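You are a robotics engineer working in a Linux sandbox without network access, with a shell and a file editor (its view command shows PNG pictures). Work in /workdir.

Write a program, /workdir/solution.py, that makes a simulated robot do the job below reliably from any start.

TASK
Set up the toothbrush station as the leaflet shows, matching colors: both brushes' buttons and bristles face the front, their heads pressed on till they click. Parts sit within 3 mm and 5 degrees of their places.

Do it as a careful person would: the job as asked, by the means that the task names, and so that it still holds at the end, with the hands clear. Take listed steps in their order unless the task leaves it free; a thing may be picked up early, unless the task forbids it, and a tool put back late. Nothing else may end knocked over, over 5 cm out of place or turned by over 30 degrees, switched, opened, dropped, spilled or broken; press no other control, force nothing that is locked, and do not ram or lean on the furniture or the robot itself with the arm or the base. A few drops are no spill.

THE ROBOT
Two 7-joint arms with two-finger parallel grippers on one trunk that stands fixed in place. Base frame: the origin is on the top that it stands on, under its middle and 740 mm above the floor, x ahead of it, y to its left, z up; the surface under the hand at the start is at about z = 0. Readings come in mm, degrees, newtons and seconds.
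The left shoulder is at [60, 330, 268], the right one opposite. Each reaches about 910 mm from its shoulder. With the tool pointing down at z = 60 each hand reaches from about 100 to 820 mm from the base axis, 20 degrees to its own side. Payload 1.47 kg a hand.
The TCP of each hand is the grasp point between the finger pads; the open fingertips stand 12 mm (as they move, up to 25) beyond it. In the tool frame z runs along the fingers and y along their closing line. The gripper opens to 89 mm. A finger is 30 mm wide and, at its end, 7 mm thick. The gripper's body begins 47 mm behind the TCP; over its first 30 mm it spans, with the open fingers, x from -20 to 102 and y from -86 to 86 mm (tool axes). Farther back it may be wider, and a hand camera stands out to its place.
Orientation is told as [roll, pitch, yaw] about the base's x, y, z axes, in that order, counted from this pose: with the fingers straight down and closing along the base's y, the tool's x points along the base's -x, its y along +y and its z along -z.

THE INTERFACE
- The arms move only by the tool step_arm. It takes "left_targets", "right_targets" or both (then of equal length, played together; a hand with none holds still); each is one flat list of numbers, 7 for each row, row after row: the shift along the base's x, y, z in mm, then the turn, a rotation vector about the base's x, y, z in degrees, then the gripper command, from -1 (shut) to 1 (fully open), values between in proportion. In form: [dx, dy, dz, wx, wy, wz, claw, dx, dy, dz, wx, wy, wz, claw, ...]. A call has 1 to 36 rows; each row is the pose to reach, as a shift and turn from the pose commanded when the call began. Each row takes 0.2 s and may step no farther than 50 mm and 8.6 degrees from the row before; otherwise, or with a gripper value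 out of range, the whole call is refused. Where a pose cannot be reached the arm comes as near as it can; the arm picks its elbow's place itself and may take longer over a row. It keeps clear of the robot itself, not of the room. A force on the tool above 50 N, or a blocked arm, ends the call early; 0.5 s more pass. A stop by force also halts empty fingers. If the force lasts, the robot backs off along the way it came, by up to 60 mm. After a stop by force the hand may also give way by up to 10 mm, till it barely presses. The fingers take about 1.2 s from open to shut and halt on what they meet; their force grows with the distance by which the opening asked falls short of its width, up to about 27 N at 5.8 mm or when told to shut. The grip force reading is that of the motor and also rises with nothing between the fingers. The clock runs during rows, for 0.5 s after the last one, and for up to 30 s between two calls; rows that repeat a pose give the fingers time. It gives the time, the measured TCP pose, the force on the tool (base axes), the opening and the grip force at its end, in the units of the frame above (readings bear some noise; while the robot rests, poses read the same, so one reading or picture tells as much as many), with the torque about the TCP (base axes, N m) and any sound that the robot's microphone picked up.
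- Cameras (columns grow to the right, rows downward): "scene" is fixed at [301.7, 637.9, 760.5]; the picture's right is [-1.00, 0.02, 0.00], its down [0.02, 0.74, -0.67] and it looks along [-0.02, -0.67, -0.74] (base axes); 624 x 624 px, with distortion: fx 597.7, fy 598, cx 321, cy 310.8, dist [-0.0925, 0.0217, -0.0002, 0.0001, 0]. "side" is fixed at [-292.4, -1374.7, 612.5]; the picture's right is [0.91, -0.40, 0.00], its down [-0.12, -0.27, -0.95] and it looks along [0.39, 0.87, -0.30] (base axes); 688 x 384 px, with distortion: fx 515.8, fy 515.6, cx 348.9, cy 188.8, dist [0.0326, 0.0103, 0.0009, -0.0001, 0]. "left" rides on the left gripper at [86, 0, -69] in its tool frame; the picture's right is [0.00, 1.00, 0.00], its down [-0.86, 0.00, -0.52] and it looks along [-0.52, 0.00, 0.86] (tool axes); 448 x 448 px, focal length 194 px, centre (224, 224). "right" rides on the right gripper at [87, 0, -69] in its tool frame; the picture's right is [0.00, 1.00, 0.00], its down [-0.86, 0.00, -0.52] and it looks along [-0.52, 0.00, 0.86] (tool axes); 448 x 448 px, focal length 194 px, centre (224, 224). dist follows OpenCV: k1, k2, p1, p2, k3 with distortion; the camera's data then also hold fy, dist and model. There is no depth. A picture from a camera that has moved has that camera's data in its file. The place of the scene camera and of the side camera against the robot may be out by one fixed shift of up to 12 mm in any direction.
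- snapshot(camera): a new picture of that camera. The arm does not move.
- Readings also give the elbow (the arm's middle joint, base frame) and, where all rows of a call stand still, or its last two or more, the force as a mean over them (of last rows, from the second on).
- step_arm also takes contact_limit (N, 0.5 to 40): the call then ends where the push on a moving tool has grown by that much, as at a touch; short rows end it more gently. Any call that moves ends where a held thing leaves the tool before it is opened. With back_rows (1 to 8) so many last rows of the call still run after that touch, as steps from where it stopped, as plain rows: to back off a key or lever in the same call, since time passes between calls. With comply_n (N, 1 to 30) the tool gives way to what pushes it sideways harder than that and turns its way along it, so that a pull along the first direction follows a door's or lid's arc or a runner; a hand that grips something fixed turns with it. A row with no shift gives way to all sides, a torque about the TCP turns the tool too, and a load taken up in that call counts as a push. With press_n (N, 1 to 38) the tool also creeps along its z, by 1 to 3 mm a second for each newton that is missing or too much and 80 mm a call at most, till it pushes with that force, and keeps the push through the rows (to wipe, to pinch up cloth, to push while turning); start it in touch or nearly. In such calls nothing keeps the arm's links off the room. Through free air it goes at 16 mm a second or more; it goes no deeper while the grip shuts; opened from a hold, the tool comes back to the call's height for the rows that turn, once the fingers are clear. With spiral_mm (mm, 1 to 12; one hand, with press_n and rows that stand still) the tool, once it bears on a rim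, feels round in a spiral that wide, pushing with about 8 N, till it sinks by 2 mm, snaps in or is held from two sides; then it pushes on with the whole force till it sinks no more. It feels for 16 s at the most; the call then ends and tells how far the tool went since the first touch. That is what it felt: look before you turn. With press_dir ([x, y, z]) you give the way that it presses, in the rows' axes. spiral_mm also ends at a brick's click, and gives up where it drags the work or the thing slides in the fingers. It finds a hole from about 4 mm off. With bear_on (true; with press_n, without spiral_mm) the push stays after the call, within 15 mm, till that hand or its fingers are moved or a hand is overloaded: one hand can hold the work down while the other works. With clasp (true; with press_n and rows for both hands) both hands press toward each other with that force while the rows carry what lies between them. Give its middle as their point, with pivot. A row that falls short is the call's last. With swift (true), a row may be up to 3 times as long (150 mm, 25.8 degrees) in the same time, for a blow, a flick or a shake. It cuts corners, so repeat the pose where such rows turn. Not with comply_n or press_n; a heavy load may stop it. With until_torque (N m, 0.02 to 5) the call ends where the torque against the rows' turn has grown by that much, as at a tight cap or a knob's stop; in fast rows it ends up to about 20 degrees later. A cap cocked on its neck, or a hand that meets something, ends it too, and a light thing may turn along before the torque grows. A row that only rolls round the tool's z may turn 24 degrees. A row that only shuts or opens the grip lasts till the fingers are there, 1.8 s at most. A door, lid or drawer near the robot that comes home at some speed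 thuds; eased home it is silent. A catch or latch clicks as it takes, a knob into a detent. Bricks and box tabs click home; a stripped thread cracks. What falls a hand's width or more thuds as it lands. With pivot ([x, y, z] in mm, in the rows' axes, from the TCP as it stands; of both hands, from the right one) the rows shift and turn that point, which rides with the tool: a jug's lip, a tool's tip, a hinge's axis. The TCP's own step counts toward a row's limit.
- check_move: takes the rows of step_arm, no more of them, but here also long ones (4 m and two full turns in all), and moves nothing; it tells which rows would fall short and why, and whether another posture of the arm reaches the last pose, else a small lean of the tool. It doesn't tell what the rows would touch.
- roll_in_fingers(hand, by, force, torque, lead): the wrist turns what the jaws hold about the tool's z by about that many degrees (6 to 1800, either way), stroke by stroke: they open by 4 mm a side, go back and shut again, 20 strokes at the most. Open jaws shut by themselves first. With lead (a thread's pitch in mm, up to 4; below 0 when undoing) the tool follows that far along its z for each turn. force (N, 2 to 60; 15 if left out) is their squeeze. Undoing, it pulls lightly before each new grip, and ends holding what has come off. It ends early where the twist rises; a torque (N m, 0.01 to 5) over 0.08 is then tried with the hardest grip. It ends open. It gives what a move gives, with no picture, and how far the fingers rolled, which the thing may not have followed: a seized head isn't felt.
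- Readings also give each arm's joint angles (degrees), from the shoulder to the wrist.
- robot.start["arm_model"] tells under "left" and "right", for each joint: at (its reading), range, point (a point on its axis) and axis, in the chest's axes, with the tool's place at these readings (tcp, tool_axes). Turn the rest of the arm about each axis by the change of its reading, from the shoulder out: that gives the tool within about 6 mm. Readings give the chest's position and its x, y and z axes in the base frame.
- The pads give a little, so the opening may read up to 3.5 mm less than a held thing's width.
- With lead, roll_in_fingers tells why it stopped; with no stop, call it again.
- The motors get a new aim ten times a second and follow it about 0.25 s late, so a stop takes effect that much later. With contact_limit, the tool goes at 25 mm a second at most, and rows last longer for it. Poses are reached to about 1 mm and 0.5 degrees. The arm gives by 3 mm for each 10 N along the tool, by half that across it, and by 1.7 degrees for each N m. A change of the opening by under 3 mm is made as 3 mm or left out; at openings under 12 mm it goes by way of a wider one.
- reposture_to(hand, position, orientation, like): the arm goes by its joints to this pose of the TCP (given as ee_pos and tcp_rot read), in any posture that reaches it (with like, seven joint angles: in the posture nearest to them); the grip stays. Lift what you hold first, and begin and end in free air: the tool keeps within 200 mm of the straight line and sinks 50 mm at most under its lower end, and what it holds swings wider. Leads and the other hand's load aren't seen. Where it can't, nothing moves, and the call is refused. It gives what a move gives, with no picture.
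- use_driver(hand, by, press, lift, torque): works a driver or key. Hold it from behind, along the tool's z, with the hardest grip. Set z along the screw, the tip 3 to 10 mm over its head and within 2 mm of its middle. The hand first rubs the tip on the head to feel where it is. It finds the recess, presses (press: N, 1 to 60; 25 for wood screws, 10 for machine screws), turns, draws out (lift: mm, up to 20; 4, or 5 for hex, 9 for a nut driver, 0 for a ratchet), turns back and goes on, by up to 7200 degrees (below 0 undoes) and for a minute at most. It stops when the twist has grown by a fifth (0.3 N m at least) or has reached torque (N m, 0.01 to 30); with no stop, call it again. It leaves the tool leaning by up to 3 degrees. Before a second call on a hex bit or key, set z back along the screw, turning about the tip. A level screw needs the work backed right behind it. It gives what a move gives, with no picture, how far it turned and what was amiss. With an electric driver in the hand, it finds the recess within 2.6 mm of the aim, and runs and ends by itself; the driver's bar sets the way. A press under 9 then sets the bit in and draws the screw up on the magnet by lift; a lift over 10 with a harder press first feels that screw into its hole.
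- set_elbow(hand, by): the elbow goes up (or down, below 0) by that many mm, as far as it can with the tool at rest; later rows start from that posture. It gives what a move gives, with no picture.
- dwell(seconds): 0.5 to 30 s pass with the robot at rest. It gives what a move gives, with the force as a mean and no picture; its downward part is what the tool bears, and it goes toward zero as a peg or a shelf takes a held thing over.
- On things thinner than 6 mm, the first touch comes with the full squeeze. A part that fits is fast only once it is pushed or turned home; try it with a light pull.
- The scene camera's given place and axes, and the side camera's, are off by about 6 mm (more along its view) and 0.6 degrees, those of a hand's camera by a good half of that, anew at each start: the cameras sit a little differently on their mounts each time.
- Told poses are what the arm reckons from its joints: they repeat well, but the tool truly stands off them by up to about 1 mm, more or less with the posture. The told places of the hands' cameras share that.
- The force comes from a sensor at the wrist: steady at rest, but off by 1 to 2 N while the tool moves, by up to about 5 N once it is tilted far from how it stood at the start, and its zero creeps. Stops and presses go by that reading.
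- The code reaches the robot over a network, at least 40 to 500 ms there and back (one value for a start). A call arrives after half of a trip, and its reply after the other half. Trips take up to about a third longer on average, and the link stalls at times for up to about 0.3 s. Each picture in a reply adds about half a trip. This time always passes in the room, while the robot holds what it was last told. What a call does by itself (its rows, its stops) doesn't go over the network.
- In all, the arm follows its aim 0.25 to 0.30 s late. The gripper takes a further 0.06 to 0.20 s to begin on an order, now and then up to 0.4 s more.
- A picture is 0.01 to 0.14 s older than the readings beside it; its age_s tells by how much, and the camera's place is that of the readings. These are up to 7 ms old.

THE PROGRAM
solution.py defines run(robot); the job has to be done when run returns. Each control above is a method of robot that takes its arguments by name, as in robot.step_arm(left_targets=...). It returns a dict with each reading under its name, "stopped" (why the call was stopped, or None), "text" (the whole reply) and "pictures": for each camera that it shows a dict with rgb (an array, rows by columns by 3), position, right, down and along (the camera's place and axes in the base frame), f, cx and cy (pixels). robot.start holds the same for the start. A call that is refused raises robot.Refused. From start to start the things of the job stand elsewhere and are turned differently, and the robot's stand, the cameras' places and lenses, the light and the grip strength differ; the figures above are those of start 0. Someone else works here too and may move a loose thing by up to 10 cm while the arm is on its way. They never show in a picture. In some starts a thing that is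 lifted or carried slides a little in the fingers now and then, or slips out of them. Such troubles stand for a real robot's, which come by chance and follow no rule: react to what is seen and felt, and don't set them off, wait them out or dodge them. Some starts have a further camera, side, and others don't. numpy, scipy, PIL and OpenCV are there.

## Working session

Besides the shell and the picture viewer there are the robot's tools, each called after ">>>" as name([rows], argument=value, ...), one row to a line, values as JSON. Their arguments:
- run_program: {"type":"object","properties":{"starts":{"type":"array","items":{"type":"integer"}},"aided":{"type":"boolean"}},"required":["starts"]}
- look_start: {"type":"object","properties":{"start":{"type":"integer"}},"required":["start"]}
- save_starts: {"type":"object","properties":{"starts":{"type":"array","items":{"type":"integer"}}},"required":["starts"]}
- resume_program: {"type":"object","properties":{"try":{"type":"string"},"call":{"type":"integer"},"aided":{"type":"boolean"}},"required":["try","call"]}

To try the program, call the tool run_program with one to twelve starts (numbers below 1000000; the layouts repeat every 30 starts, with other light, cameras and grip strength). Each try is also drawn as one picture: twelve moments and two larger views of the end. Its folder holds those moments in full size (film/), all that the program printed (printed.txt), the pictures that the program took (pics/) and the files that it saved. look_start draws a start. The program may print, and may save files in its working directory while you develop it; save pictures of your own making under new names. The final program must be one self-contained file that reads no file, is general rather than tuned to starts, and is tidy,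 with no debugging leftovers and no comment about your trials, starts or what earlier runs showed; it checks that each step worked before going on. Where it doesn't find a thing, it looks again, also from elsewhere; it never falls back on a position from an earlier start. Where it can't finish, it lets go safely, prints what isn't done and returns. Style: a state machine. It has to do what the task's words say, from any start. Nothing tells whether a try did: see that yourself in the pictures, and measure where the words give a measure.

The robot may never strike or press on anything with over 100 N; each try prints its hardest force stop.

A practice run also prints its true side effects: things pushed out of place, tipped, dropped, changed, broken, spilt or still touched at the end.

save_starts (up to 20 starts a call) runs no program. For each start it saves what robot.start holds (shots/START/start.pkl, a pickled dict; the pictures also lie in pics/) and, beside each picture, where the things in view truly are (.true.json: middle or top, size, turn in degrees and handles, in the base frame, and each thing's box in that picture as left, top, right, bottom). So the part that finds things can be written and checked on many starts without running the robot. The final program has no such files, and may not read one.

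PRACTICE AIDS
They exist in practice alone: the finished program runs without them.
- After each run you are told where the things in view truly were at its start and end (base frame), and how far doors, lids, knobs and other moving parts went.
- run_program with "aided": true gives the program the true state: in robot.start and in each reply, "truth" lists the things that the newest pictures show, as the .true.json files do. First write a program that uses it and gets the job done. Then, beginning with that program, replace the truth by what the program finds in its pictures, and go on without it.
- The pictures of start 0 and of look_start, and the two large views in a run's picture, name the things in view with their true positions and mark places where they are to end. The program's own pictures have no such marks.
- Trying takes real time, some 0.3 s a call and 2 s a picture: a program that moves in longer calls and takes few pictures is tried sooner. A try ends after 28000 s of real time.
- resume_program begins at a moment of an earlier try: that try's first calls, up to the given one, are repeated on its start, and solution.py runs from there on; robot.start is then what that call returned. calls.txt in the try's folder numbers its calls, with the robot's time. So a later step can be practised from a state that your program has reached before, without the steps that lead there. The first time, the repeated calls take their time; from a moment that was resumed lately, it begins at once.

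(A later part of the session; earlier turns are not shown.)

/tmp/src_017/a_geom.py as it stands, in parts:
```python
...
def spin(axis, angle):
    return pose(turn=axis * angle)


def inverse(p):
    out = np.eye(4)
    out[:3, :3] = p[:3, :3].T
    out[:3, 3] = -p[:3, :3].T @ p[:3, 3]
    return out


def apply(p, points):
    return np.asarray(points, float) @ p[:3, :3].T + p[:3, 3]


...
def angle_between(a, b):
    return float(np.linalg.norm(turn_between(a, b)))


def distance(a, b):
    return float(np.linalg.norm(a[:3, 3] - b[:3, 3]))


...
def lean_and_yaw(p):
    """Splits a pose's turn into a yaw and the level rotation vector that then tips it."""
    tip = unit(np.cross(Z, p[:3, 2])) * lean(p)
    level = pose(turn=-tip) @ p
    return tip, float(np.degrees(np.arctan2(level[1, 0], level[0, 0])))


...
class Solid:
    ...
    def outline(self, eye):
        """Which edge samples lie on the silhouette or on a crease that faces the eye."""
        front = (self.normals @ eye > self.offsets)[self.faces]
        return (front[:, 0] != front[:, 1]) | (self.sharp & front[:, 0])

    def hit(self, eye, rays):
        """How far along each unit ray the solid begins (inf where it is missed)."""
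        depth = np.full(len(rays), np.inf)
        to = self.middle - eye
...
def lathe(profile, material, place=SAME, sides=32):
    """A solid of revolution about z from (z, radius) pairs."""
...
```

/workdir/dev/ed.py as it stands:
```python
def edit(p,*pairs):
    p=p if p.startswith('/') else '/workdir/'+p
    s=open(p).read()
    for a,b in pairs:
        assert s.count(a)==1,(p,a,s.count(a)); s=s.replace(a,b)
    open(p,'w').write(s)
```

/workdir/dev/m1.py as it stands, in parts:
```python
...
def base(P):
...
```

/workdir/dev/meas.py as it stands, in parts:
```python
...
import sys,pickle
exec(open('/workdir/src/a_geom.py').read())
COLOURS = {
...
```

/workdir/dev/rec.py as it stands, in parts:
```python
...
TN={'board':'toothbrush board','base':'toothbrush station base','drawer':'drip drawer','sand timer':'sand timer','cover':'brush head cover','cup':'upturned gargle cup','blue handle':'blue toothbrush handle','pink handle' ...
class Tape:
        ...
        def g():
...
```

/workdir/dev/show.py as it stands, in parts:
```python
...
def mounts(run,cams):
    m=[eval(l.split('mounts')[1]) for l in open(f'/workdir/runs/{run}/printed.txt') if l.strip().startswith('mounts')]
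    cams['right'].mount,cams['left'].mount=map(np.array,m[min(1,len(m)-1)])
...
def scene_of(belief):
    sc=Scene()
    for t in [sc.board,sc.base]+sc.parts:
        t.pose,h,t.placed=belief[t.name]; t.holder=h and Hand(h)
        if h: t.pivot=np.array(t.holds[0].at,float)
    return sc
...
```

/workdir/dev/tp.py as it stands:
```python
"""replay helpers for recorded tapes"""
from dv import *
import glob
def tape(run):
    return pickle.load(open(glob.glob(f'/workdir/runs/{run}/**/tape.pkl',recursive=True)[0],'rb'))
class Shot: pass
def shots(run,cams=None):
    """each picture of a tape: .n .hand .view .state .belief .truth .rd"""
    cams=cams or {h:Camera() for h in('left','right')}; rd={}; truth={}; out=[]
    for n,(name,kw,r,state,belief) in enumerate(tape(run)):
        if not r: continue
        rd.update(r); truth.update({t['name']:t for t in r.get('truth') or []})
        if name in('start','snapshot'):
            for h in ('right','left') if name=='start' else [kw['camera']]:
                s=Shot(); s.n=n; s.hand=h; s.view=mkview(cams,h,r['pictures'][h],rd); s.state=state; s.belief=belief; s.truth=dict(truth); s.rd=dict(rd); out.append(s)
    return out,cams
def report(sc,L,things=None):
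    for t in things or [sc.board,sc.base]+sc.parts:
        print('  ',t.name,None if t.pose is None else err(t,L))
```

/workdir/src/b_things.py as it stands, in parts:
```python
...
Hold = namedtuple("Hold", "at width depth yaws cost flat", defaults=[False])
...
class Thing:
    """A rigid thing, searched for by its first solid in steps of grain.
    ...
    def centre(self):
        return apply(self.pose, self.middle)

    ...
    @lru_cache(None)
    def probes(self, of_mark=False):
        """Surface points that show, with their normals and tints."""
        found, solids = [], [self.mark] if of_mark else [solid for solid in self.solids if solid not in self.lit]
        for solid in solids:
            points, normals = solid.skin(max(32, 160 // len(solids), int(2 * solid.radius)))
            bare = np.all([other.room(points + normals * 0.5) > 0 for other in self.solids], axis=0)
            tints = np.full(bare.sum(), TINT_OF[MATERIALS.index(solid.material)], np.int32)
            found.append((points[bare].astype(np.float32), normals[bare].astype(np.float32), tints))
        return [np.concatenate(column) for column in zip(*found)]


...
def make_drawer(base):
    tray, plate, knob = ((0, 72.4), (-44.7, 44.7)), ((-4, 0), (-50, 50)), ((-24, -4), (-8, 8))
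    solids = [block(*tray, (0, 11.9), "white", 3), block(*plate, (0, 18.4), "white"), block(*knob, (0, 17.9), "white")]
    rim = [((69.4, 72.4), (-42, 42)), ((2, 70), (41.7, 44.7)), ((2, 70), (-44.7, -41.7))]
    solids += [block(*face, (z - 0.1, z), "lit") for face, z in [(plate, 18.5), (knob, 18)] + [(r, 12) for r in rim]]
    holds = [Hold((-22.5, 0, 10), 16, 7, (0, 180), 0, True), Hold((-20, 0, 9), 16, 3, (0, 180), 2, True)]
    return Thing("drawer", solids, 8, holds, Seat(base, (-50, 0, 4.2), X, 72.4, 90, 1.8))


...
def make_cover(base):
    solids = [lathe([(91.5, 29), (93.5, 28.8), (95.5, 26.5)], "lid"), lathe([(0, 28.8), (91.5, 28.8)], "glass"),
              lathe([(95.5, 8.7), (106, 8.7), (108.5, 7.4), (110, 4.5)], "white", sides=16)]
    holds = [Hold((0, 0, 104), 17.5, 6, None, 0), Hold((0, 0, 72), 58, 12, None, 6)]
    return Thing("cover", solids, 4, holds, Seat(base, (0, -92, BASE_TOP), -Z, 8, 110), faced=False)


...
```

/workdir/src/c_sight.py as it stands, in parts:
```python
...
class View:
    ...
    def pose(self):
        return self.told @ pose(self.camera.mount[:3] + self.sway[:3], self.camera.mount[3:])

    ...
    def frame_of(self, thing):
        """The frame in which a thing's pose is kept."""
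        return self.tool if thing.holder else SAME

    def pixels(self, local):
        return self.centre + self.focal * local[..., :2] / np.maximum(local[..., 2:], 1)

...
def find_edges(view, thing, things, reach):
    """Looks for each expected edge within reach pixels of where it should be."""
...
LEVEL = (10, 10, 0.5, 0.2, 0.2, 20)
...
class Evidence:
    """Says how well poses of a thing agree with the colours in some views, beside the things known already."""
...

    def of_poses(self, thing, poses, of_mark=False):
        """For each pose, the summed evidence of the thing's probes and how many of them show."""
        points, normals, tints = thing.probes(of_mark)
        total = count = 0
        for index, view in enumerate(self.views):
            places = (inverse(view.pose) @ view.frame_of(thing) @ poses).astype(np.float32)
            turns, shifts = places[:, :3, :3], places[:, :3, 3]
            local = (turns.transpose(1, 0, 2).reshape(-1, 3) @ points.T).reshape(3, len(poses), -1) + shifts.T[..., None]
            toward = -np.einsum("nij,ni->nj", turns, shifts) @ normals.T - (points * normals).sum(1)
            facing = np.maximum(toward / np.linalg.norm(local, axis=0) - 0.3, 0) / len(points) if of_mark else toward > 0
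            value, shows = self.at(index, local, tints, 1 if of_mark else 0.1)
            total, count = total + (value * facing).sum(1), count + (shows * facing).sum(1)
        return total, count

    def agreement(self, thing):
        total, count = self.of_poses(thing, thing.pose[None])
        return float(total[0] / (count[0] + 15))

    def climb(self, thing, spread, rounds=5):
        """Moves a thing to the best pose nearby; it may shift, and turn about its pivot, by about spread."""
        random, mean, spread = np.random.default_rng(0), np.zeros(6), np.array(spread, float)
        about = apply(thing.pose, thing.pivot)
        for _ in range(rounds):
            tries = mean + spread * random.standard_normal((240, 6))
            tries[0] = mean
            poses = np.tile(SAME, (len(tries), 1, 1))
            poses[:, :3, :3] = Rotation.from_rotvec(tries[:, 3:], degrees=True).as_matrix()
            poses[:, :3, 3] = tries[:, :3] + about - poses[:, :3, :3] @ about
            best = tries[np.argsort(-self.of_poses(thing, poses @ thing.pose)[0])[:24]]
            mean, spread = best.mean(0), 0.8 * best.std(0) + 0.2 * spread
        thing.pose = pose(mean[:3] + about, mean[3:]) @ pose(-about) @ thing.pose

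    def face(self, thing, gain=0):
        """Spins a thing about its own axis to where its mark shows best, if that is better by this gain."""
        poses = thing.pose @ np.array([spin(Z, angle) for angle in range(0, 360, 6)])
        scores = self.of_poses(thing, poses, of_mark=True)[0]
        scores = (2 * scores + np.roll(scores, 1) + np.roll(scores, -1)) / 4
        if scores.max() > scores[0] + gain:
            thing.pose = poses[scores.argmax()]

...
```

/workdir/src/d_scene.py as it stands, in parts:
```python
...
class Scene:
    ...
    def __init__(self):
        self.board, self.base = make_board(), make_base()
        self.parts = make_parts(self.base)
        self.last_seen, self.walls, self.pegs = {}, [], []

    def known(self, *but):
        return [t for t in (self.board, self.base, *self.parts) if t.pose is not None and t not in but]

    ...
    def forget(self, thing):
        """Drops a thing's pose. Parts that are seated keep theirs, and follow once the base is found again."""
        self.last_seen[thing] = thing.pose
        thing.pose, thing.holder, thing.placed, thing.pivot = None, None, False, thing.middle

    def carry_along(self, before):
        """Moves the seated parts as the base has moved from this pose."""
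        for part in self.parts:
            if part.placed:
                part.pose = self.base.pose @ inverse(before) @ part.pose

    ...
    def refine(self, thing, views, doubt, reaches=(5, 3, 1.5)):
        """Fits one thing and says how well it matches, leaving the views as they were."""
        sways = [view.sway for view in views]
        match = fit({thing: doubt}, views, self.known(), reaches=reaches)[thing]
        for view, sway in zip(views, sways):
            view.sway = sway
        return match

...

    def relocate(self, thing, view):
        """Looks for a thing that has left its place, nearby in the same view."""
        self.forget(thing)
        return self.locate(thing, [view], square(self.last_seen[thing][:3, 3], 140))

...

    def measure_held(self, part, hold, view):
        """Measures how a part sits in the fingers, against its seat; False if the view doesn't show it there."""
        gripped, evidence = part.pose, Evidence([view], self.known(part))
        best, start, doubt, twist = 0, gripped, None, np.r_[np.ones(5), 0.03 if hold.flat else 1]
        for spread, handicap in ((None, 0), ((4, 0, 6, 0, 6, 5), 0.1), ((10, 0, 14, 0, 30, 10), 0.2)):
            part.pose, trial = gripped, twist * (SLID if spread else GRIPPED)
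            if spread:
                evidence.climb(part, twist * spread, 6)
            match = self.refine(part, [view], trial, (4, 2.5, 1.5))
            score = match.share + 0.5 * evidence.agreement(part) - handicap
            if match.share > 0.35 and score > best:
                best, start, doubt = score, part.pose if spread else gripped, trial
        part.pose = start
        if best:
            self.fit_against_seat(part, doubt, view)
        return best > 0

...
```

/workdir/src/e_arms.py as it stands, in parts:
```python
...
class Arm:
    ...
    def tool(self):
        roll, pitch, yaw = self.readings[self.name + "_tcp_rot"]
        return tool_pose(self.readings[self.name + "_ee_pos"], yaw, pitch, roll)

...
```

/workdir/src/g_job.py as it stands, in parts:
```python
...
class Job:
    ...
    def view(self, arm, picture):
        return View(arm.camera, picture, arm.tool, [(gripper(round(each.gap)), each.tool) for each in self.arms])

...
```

View /tmp/m.png

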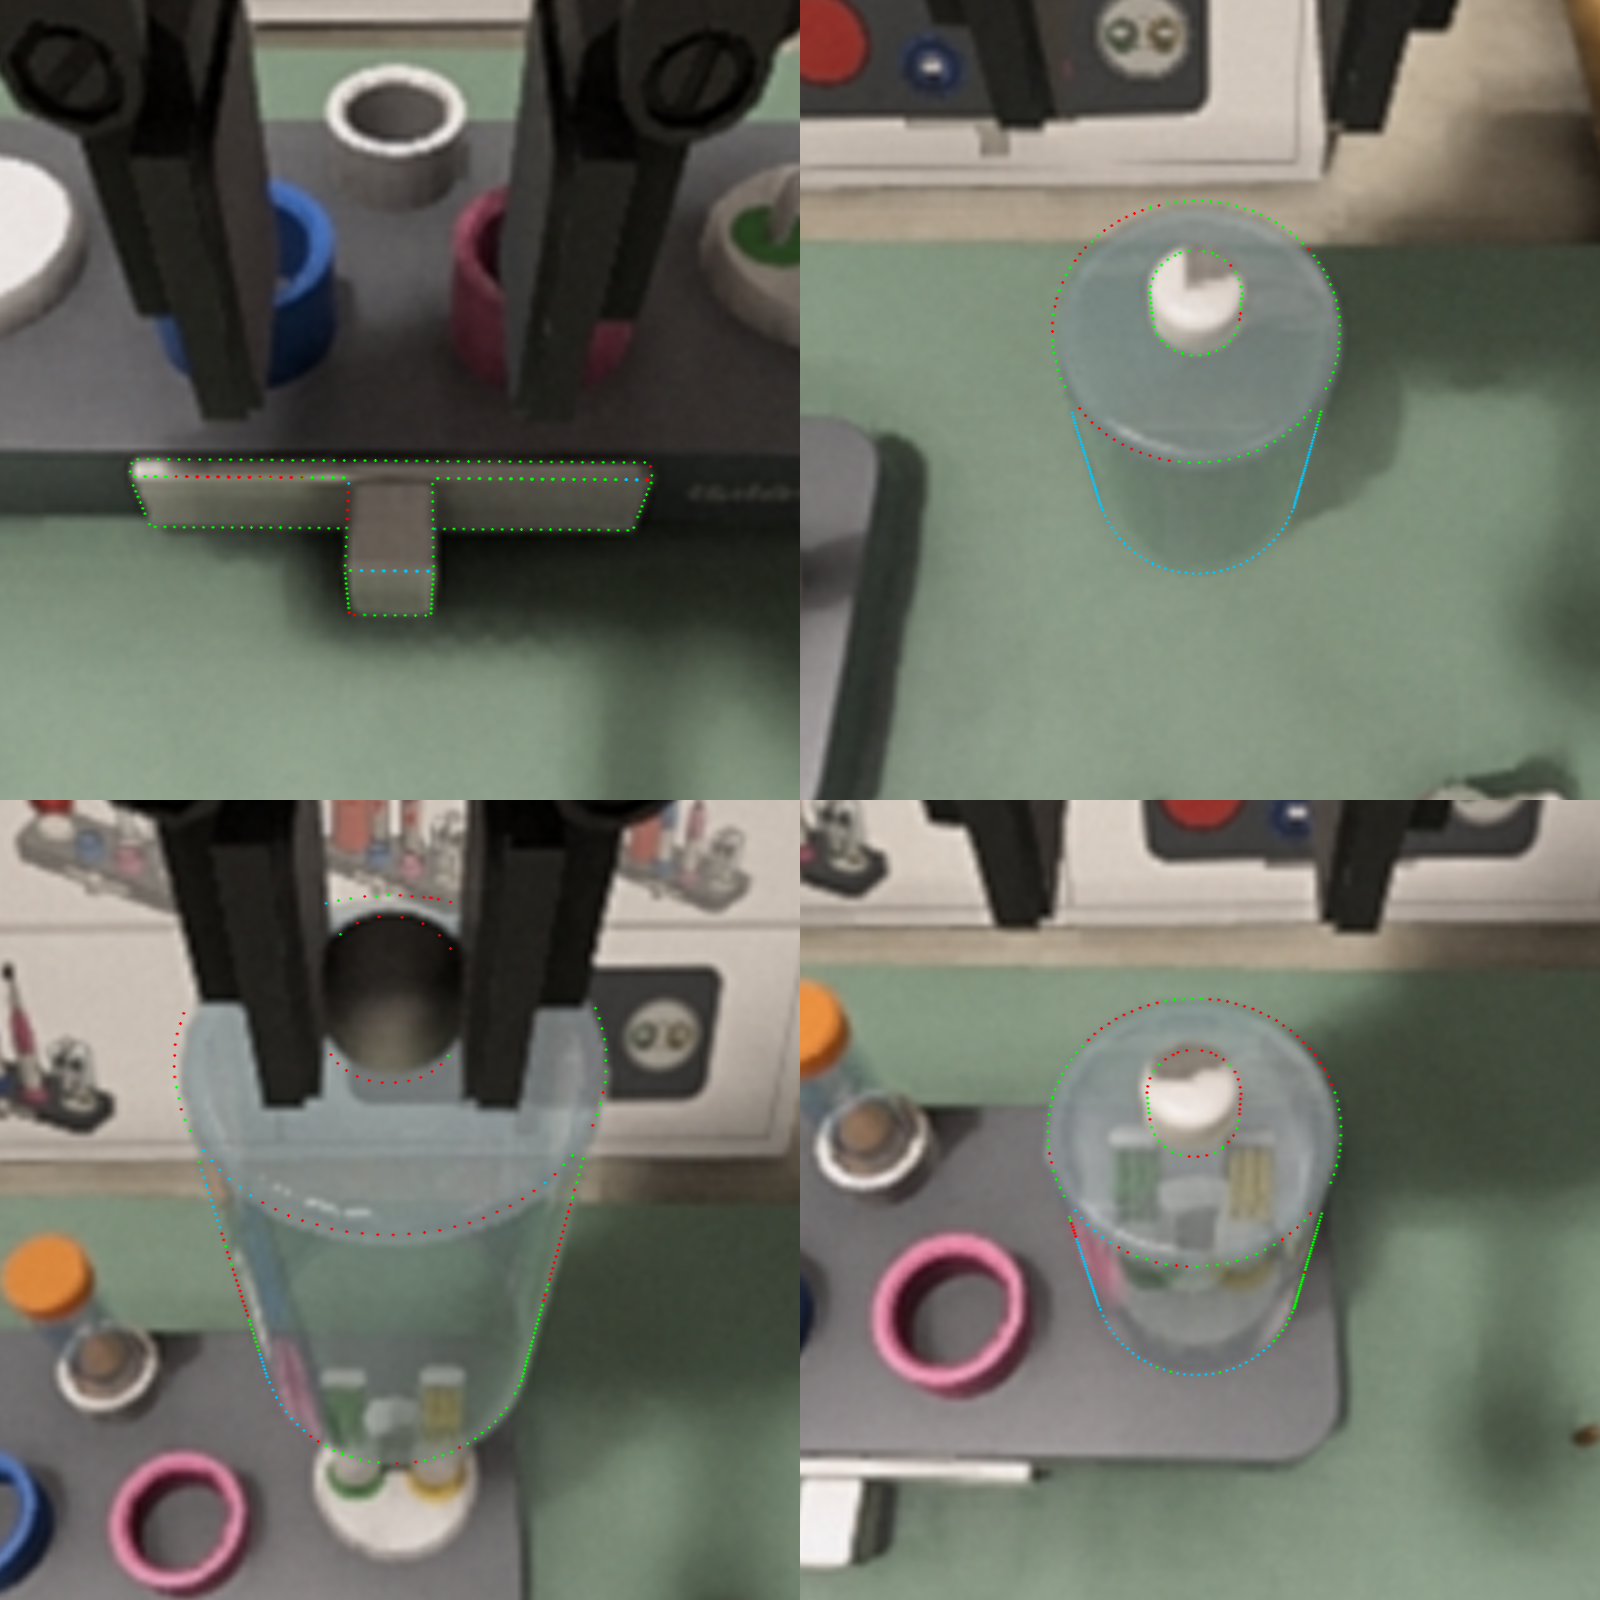

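```bash
cd /workdir/dev; cat > coverfit.py <<'EOF'
from show import *
groups=[]
for run in ['016_start9','017_start0','017_start9','019_start32','019_start37','019_start48','019_start51']:
    try: S,cams=shots(run); mounts(run,cams)
    except Exception as e: print(run,e); continue
    last=None
    for s in S:
        if not s.belief or s.belief['cover'][0] is None or s.state=='survey': continue
        sc=scene_of(s.belief); c=next(p for p in sc.parts if p.name=='cover'); t=s.truth.get(TN['cover'])
        p=s.view.frame_of(c)@c.pose; loc=apply(inverse(s.view.pose),apply(p,(0,0,95))); u=s.view.pixels(loc)
        if t is None or t['tilt']>2 or not 40<loc[2]<200 or (u<60).any() or (u>388).any() or u[1]<60: continue
        if np.linalg.norm(apply(p,c.middle)-t['centre'])>6: continue
        key=(np.round(s.view.tool[:3,3]/20).tolist())
        if key in [g[4] for g in groups if g[3]==run]: continue
        e=find_edges(s.view,c,sc.known(),1.5)
        if e is None or e.length.sum()<200: continue
        groups.append((s,sc,t,run,key))
print(len(groups),[(g[3][4:],g[0].n,g[0].state) for g in groups])
def mk(q):
    r,z0,z1,z2,rt,rg,rk,kz,k1,kr0=q
    return [lathe([(z0,r),(z1,r-.2),(z2,rt)],'lid'),lathe([(0,rg),(z0,rg)],'glass'),lathe([(kz,kr0),(kz+3,rk),(k1,rk),(k1+2.5,rk-1.3),(110,4.5)],'white',sides=16)]
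def score(q,show=False):
    tot=[];E=[]
    for s,sc,t,run,_ in groups:
        i=next(i for i,p in enumerate(sc.parts) if p.name=='cover'); old=sc.parts[i]
        c=Thing('cover',mk(q),4,old.holds,old.seat,faced=False); c.pose,c.holder,c.pivot=old.pose.copy(),old.holder,old.pivot
        if not c.holder: c.pose=pose((*c.pose[:2,3],sc.base.pose[2,3]+(26 if c.pose[2,3]>20 else 0)))
        sc.parts[i]=c; m=sc.refine(c,[s.view],(1,.3,.7,.7,2.5,3) if c.holder else (10,10,.05,.1,.1,20),(4,2.5,1.5)); sc.parts[i]=old
        tot.append(m.share); p=s.view.frame_of(c)@c.pose; e=apply(p,(0,0,55))-t['centre']; E.append(s.view.tool[:3,:3].T@e)
        if show: print(run,s.n,s.state,'%.2f'%m.share,E[-1])
    return np.mean(tot)
q=np.array([29,91.5,93.5,95.5,26.5,28.8,8.7,95.5,106,8.69]); best=score(q,True); print(best)
for step in(1,.5,.25):
    for i in list(range(len(q)))*1:
        for d in(1,-1):
            moved=False
            while True:
                r=q.copy(); r[i]+=d*step*(.5 if i in(0,5,6) else 1)
                if not(r[1]<r[2]<r[3] and r[4]<r[0]-.3 and r[9]<r[6] and r[8]<107.4): break
                v=score(r)
                if v>best+.001: q,best,moved=r,v,True
                else: break
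            if moved: break
    print(q.round(2).tolist(),best,flush=True)
score(q,True)
EOF
OMP_NUM_THREADS=1 timeout 560 python coverfit.py 2>&1 | cut -c1-900
```

```text
29 [('start0', 75, 'align'), ('start0', 94, 'approach'), ('start9', 83, 'approach'), ('start9', 88, 'align'), ('start9', 100, 'align'), ('start9', 107, 'approach'), ('start9', 112, 'align'), ('start9', 116, 'verify'), ('start9', 135, 'align'), ('start9', 139, 'verify'), ('start9', 160, 'align'), ('start9', 164, 'verify'), ('start9', 172, 'align'), ('start9', 176, 'verify'), ('start9', 205, 'approach'), ('start32', 207, 'approach'), ('start32', 220, 'approach'), ('start48', 79, 'approach'), ('start48', 91, 'approach'), ('start48', 107, 'approach'), ('start48', 112, 'align'), ('start48', 116, 'verify'), ('start51', 79, 'approach'), ('start51', 91, 'approach'), ('start51', 96, 'align'), ('start51', 100, 'verify'), ('start51', 121, 'align'), ('start51', 133, 'align'), ('start51', 137, 'verify')]
017_start0 75 align 0.75 [0.3 1.  1.1]
017_start0 94 approach 0.52 [-1.   0.3  1. ]
017_start9 83 approach 0.47 [-0.2  0.  -0.2]
017_start9 88 align 0.75 [-0.3  0.4 -0.2]
017_start9 100 align 0.74 [-0.6  0.3 -0.2]
017_start9 107 approach 0.56 [-0.9  0.  -0.2]
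017_start9 112 align 0.54 [-0.9 -1.   2.3]
017_start9 116 verify 0.53 [-0.9 -0.2 -0.2]
017_start9 135 align 0.61 [-1.2 -0.4  1.3]
017_start9 139 verify 0.60 [ 0.2 -0.9 -0.2]
017_start9 160 align 0.75 [ 0.6  0.2 -0.2]
017_start9 164 verify 0.77 [ 0.8  0.3 -0.2]
017_start9 172 align 0.58 [ 0.1  0.3 -0.2]
017_start9 176 verify 0.69 [-0.3  0.9 -0.2]
017_start9 205 approach 0.53 [-0.6  0.2 -0.2]
019_start32 207 approach 0.55 [ 1.1 -1.   1.8]
019_start32 220 approach 0.53 [ 0.2 -0.5  0.8]
019_start48 79 approach 0.48 [ 1.  -0.4  1.5]
019_start48 91 approach 0.59 [-0.7 -0.1  0.6]
019_start48 107 approach 0.54 [-0.8 -0.4  0.6]
019_start48 112 align 0.61 [-0.1 -0.6  0.6]
019_start48 116 verify 0.57 [ 0.5 -0.6  0.6]
019_start51 79 approach 0.57 [ 0.6 -0.9  1.4]
019_start51 91 approach 0.55 [-0.3  0.3  1.4]
019_start51 96 align 0.62 [ 0.4 -0.1  2. ]
019_start51 100 verify 0.49 [ 0.1 -0.4  0.8]
019_start51 121 align 0.74 [0.3 0.2 1. ]
019_start51 133 align 0.60 [-0.  -0.4  1. ]
019_start51 137 verify 0.51 [ 0.2 -0.1  1. ]
0.5974344626946669
[28.0, 90.5, 93.5, 95.5, 26.5, 29.3, 9.7, 96.5, 107.0, 8.69] 0.6909121842144625
[28.0, 90.0, 93.5, 95.5, 26.5, 29.3, 9.7, 96.5, 107.0, 8.69] 0.695116016233345
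[28.12, 90.0, 93.5, 95.5, 26.5, 29.3, 9.45, 96.5, 107.0, 8.69] 0.7014905190293566
017_start0 75 align 0.81 [-0.9 -0.1  0.9]
017_start0 94 approach 0.59 [-2.2  1.2  1. ]
017_start9 83 approach 0.49 [-1.2  0.1 -0.3]
017_start9 88 align 0.84 [-1.  -0.2 -0.2]
017_start9 100 align 0.83 [-1.4 -0.1 -0.2]
017_start9 107 approach 0.63 [-1.1 -0.3 -0.2]
017_start9 112 align 0.55 [-1.5 -0.8  2.2]
017_start9 116 verify 0.67 [-1.3 -0.2 -0.3]
017_start9 135 align 0.73 [-1.7 -0.2  0.9]
017_start9 139 verify 0.73 [-0.3 -0.9 -0.2]
017_start9 160 align 0.87 [ 0.1 -0.3 -0.2]
017_start9 164 verify 0.90 [ 0.2 -0.4 -0.2]
017_start9 172 align 0.72 [-0.1 -0.4 -0.2]
017_start9 176 verify 0.83 [-0.3 -0.3 -0.2]
017_start9 205 approach 0.57 [-2.6  1.  -0.3]
019_start32 207 approach 0.57 [-0.2  0.4  1.8]
019_start32 220 approach 0.68 [ 1.  -0.6  0.8]
019_start48 79 approach 0.57 [-0.5  0.8  1.6]
019_start48 91 approach 0.67 [-0.4  0.   0.5]
019_start48 107 approach 0.60 [-1.1 -0.8  0.5]
019_start48 112 align 0.73 [-0.6 -0.5  0.5]
019_start48 116 verify 0.69 [-0.2 -0.5  0.5]
019_start51 79 approach 0.62 [-0.1 -0.1  1.4]
019_start51 91 approach 0.66 [0.3 0.5 1.4]
019_start51 96 align 0.66 [-0.2 -0.   1.9]
019_start51 100 verify 0.67 [ 0.2 -0.3  0.8]
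019_start51 121 align 0.90 [-0.5 -0.4  1. ]
019_start51 133 align 0.73 [-0.1 -0.9  1. ]
019_start51 137 verify 0.82 [ 0.  -0.4  1. ]
```

```bash
cd /workdir; rm -rf /tmp/src_019; cp -r src /tmp/src_019; cat > dev/e1.py <<'EOF'
from ed import edit
edit('/workdir/src/a_geom.py',
('''        """Which edge samples lie on the silhouette or on a crease that faces the eye."""
        front = (self.normals @ eye > self.offsets)[self.faces]
''','''        """Which edge samples lie on the silhouette or on a crease that faces the eye.

        The glossy grey faces mirror the board at a glancing angle, and then count as turned away.
        """
        glance = 0.3 * np.linalg.norm(eye - self.middle) * (self.material == "grey")
        front = (self.normals @ eye - self.offsets > glance)[self.faces]
'''))
edit('/workdir/src/b_things.py',
('''[lathe([(91.5, 29), (93.5, 28.8), (95.5, 26.5)], "lid"), lathe([(0, 28.8), (91.5, 28.8)], "glass"),
              lathe([(95.5, 8.7), (106, 8.7), (108.5, 7.4), (110, 4.5)], "white", sides=16)]
    holds = [Hold((0, 0, 104), 17.5, 6, None, 0)''','''[lathe([(90, 28.4), (93.5, 28.2), (95.5, 26.5)], "lid"), lathe([(0, 28.9), (90, 28.9)], "glass"),
              lathe([(96, 8.4), (99, 9.3), (106.8, 9.3), (109, 8), (110, 4.5)], "white", sides=16)]
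    holds = [Hold((0, 0, 104), 18, 6, None, 0)'''),
('''    holds = [Hold((-22.5, 0, 10), 16, 7, (0, 180), 0, True), Hold((-20, 0, 9), 16, 3, (0, 180), 2, True)]
''','''    holds = [Hold(at, 16, depth, (yaw,), cost + yaw / 60, True)
             for at, depth, cost in (((-22.5, 0, 10), 7, 0), ((-20, 0, 9), 3, 2)) for yaw in (0, 180)]
'''),
('''    def probes(self, of_mark=False):
        """Surface points that show, with their normals and tints."""
        found, solids = [], [self.mark] if of_mark else [solid for solid in self.solids if solid not in self.lit]
''','''    def probes(self, only=None):
        """Surface points that show, with their normals and tints: all over the thing, or only on one solid."""
        found, solids = [], [only] if only else [solid for solid in self.solids if solid not in self.lit]
'''))
edit('/workdir/src/c_sight.py',
('''    def of_poses(self, thing, poses, of_mark=False):
        """For each pose, the summed evidence of the thing's probes and how many of them show."""
        points, normals, tints = thing.probes(of_mark)
''','''    def of_poses(self, thing, poses, only=None, of_mark=False):
        """For each pose, the summed evidence of the thing's probes and how many of them show."""
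        points, normals, tints = thing.probes(only)
'''),
('''self.of_poses(thing, poses, of_mark=True)[0]''','''self.of_poses(thing, poses, thing.mark, of_mark=True)[0]'''),
('''    def climb(self''','''    def denies(self, thing):
        """Whether the colours plainly speak against a thing's pose, both all over it and on its key solid."""
        tallies = [self.of_poses(thing, thing.pose[None], only) for only in (None, thing.key)]
        return all(count[0] > 20 and total[0] < -0.6 * count[0] for total, count in tallies)

    def climb(self'''))
s=open('/workdir/src/d_scene.py').read()
a=s.index('    def relocate('); b=s.index('    def measure_held(')
s=s[:a]+'''    def best_fit(self, thing, views, doubt):
        """Fits a thing from where it is thought to be, searching narrowly and widely, and keeps the better."""
        start, tries = thing.pose, []
        for reaches in ((2.5, 1.5), (7, 4, 2.5, 1.5)):
            thing.pose = start
            tries.append((self.refine(thing, views, doubt, reaches), thing.pose))
        match, thing.pose = max(tries, key=lambda each: each[0].share)
        return match

    def confirm(self, thing, view, doubt):
        """Measures a thing afresh; False if the view doesn't show it where it is thought to be.

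        A mark near the axis tells little of a small spin, so such a spin is believed only in part.
        """
        before, evidence = thing.pose, Evidence([view], self.known(thing))
        if thing.mark:
            self.best_fit(thing, [view], doubt)
            evidence.face(thing, 0.06)
        if self.best_fit(thing, [view], doubt).share < 0.4 or evidence.agreement(thing) < -0.25:
            thing.pose = before
            return False
        if thing.mark:
            spun, noise = lean_and_yaw(inverse(before) @ thing.pose)[1], 40 / thing.mark.middle[0]
            thing.pose = thing.pose @ spin(Z, -spun * noise ** 2 / (spun ** 2 + noise ** 2))
        return True

    def distrust(self, thing, view):
        """Forgets a thing that a view doesn't show in its place, unless such a view has misled about it before."""
        if any(other is thing and distance(place, thing.pose) < 4 and distance(tool, view.tool) < 25
               for other, place, tool in self.alarms):
            return False
        self.alarms.append((thing, thing.pose, view.tool))
        self.forget(thing)
        return True

    def has_left(self, thing, view, evidence):
        """Whether a view shows that a thing is no longer where it was. The base is checked the most closely."""
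        if thing is not self.base and not evidence.denies(thing):
            return False
        before = thing.pose
        match = self.best_fit(thing, [view], LEVEL)
        shifted = distance(before, thing.pose) > 3 or angle_between(before, thing.pose) > 1.5
        thing.pose = before
        if thing is self.base:
            return match.length > 200 and match.share < 0.5 or match.length > 400 and shifted
        return match.share < 0.55

    def notice_moves(self, view):
        """Forgets each thing that a view shows to have left its place, and says whether there was one."""
        evidence = Evidence([view], self.known())
        gone = [t for t in self.known(self.board) if not t.holder and self.has_left(t, view, evidence)]
        return any([self.distrust(thing, view) for thing in gone])

    def follow_base(self, views):
        """Measures the base afresh if these views show enough of it."""
        before = self.base.pose
        match = self.best_fit(self.base, views, LEVEL)
        if match.length > 1500 and match.share > 0.6:
            self.carry_along(before)
        else:
            self.base.pose = before

'''+s[b:]
open('/workdir/src/d_scene.py','w').write(s)
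edit('/workdir/src/d_scene.py',
('self.last_seen, self.walls, self.pegs = {}, [], []','self.last_seen, self.alarms, self.walls, self.pegs = {}, [], [], []'))
EOF
cd dev; python e1.py
cat > ev_gone.py <<'EOF'
"""false alarms and detections of has_left on the tapes"""
from show import *
def good(sc,s):
    ok={}
    for t in sc.known(sc.board):
        tt=s.truth.get(TN[t.name])
        if tt is None or t.holder: continue
        ok[t]=np.linalg.norm(t.centre-tt['centre'])<(3 if t is sc.base else 4.5)
    return ok
rng=np.random.default_rng(0); fa=[];det=Counter();tot=Counter();n=0; B=[]
for run in sys.argv[1:]:
    S,cams=shots(run); mounts(run,cams); seen=[]
    for s in S:
        if not s.belief or s.state=='survey' or s.belief['base'][0] is None: continue
        key=(s.hand,s.state,*np.round(s.view.tool[:3,3]/15))
        if key in seen: continue
        seen.append(key)
        sc=scene_of(s.belief); v=s.view
        tt=s.truth[TN['base']]
        if np.linalg.norm(sc.base.centre-tt['centre'])>2.5:
            p0=sc.base.pose; sc.base.pose=pose(np.array(tt['centre'])-(0,0,25))@spin(Z,tt['yaw']+90)
        ok=good(sc,s); ev=Evidence([v],sc.known()); n+=1
        for t,g in ok.items():
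            if not g: continue
            if t is sc.base:
                p0=t.pose; m=sc.best_fit(t,[v],LEVEL); B.append((m.share,m.length,distance(p0,t.pose),angle_between(p0,t.pose),run[4:],s.n,s.state)); t.pose=p0
            if sc.has_left(t,v,ev): fa.append((run[4:],s.n,s.state,t.name))
            near=np.linalg.norm(t.centre[:2]-v.tool[:2,3])
            if near<(45 if t is not sc.base else 150) and s.state in('approach','align'):
                for d in (6,15,30,70):
                    a=rng.uniform(0,6.3); p0=t.pose; t.pose=pose(d*np.array([np.cos(a),np.sin(a),0]))@p0
                    k=(t.name.split()[-1],d); tot[k]+=1; det[k]+=sc.has_left(t,v,Evidence([v],sc.known())); t.pose=p0
print(n,'views; false alarms',fa)
print(' '.join(f'{k[0]}{k[1]}:{det[k]}/{tot[k]}' for k in sorted(tot)))
print('low',[('%.2f/%.0f'%b[:2],*b[4:]) for b in sorted(B) if b[1]>150][:8])
print('shift',[('%.1f %.1f %.2f/%.0f'%(*b[2:4],*b[:2]),*b[4:]) for b in sorted(B,key=lambda b:-b[2]) if b[1]>400][:8])
EOF
(OMP_NUM_THREADS=1 python ev_gone.py 019_start32 017_start9 018_start0 > /tmp/o1 2>&1 &) ; OMP_NUM_THREADS=1 python ev_gone.py 019_start37 019_start48 019_start51 017_start0; sleep 20; cat /tmp/o1
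```

```text
115 views; false alarms []
base6:17/21 base15:18/21 base30:21/21 base70:21/21 cover6:0/3 cover15:0/3 cover30:0/3 cover70:1/3 cup6:0/2 cup15:1/2 cup30:1/2 cup70:2/2 drawer6:0/8 drawer15:0/8 drawer30:0/8 drawer70:1/8 handle6:0/7 handle15:0/7 handle30:3/7 handle70:7/7 head6:1/21 head15:11/21 head30:12/21 head70:18/21 timer6:0/3 timer15:2/3 timer30:2/3 timer70:2/3
low [('0.55/262', 'start0', 94, 'approach'), ('0.63/781', 'start48', 103, 'find'), ('0.71/971', 'start0', 82, 'approach'), ('0.73/583', 'start48', 91, 'approach'), ('0.77/1183', 'start0', 114, 'verify'), ('0.77/773', 'start0', 120, 'find'), ('0.77/770', 'start48', 46, 'find'), ('0.78/795', 'start51', 91, 'approach')]
shift [('2.7 0.3 0.86/589', 'start51', 109, 'align'), ('2.1 0.5 0.82/875', 'start0', 40, 'verify'), ('1.7 0.3 0.94/599', 'start48', 67, 'approach'), ('1.6 0.3 0.78/795', 'start51', 91, 'approach'), ('1.6 0.2 0.83/626', 'start51', 100, 'verify'), ('1.6 0.1 0.73/583', 'start48', 91, 'approach'), ('1.5 0.3 0.87/464', 'start51', 161, 'verify'), ('1.5 0.1 0.96/724', 'start48', 79, 'approach')]
Traceback (most recent call last):
  File "/workdir/dev/ev_gone.py", line 12, in <module>
    S,cams=shots(run); mounts(run,cams); seen=[]
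                       ~~~~~~^^^^^^^^^^
  File "/workdir/dev/show.py", line 6, in mounts
    cams['right'].mount,cams['left'].mount=map(np.array,m[min(1,len(m)-1)])
                                                        ~^^^^^^^^^^^^^^^^^
IndexError: list index out of range
```

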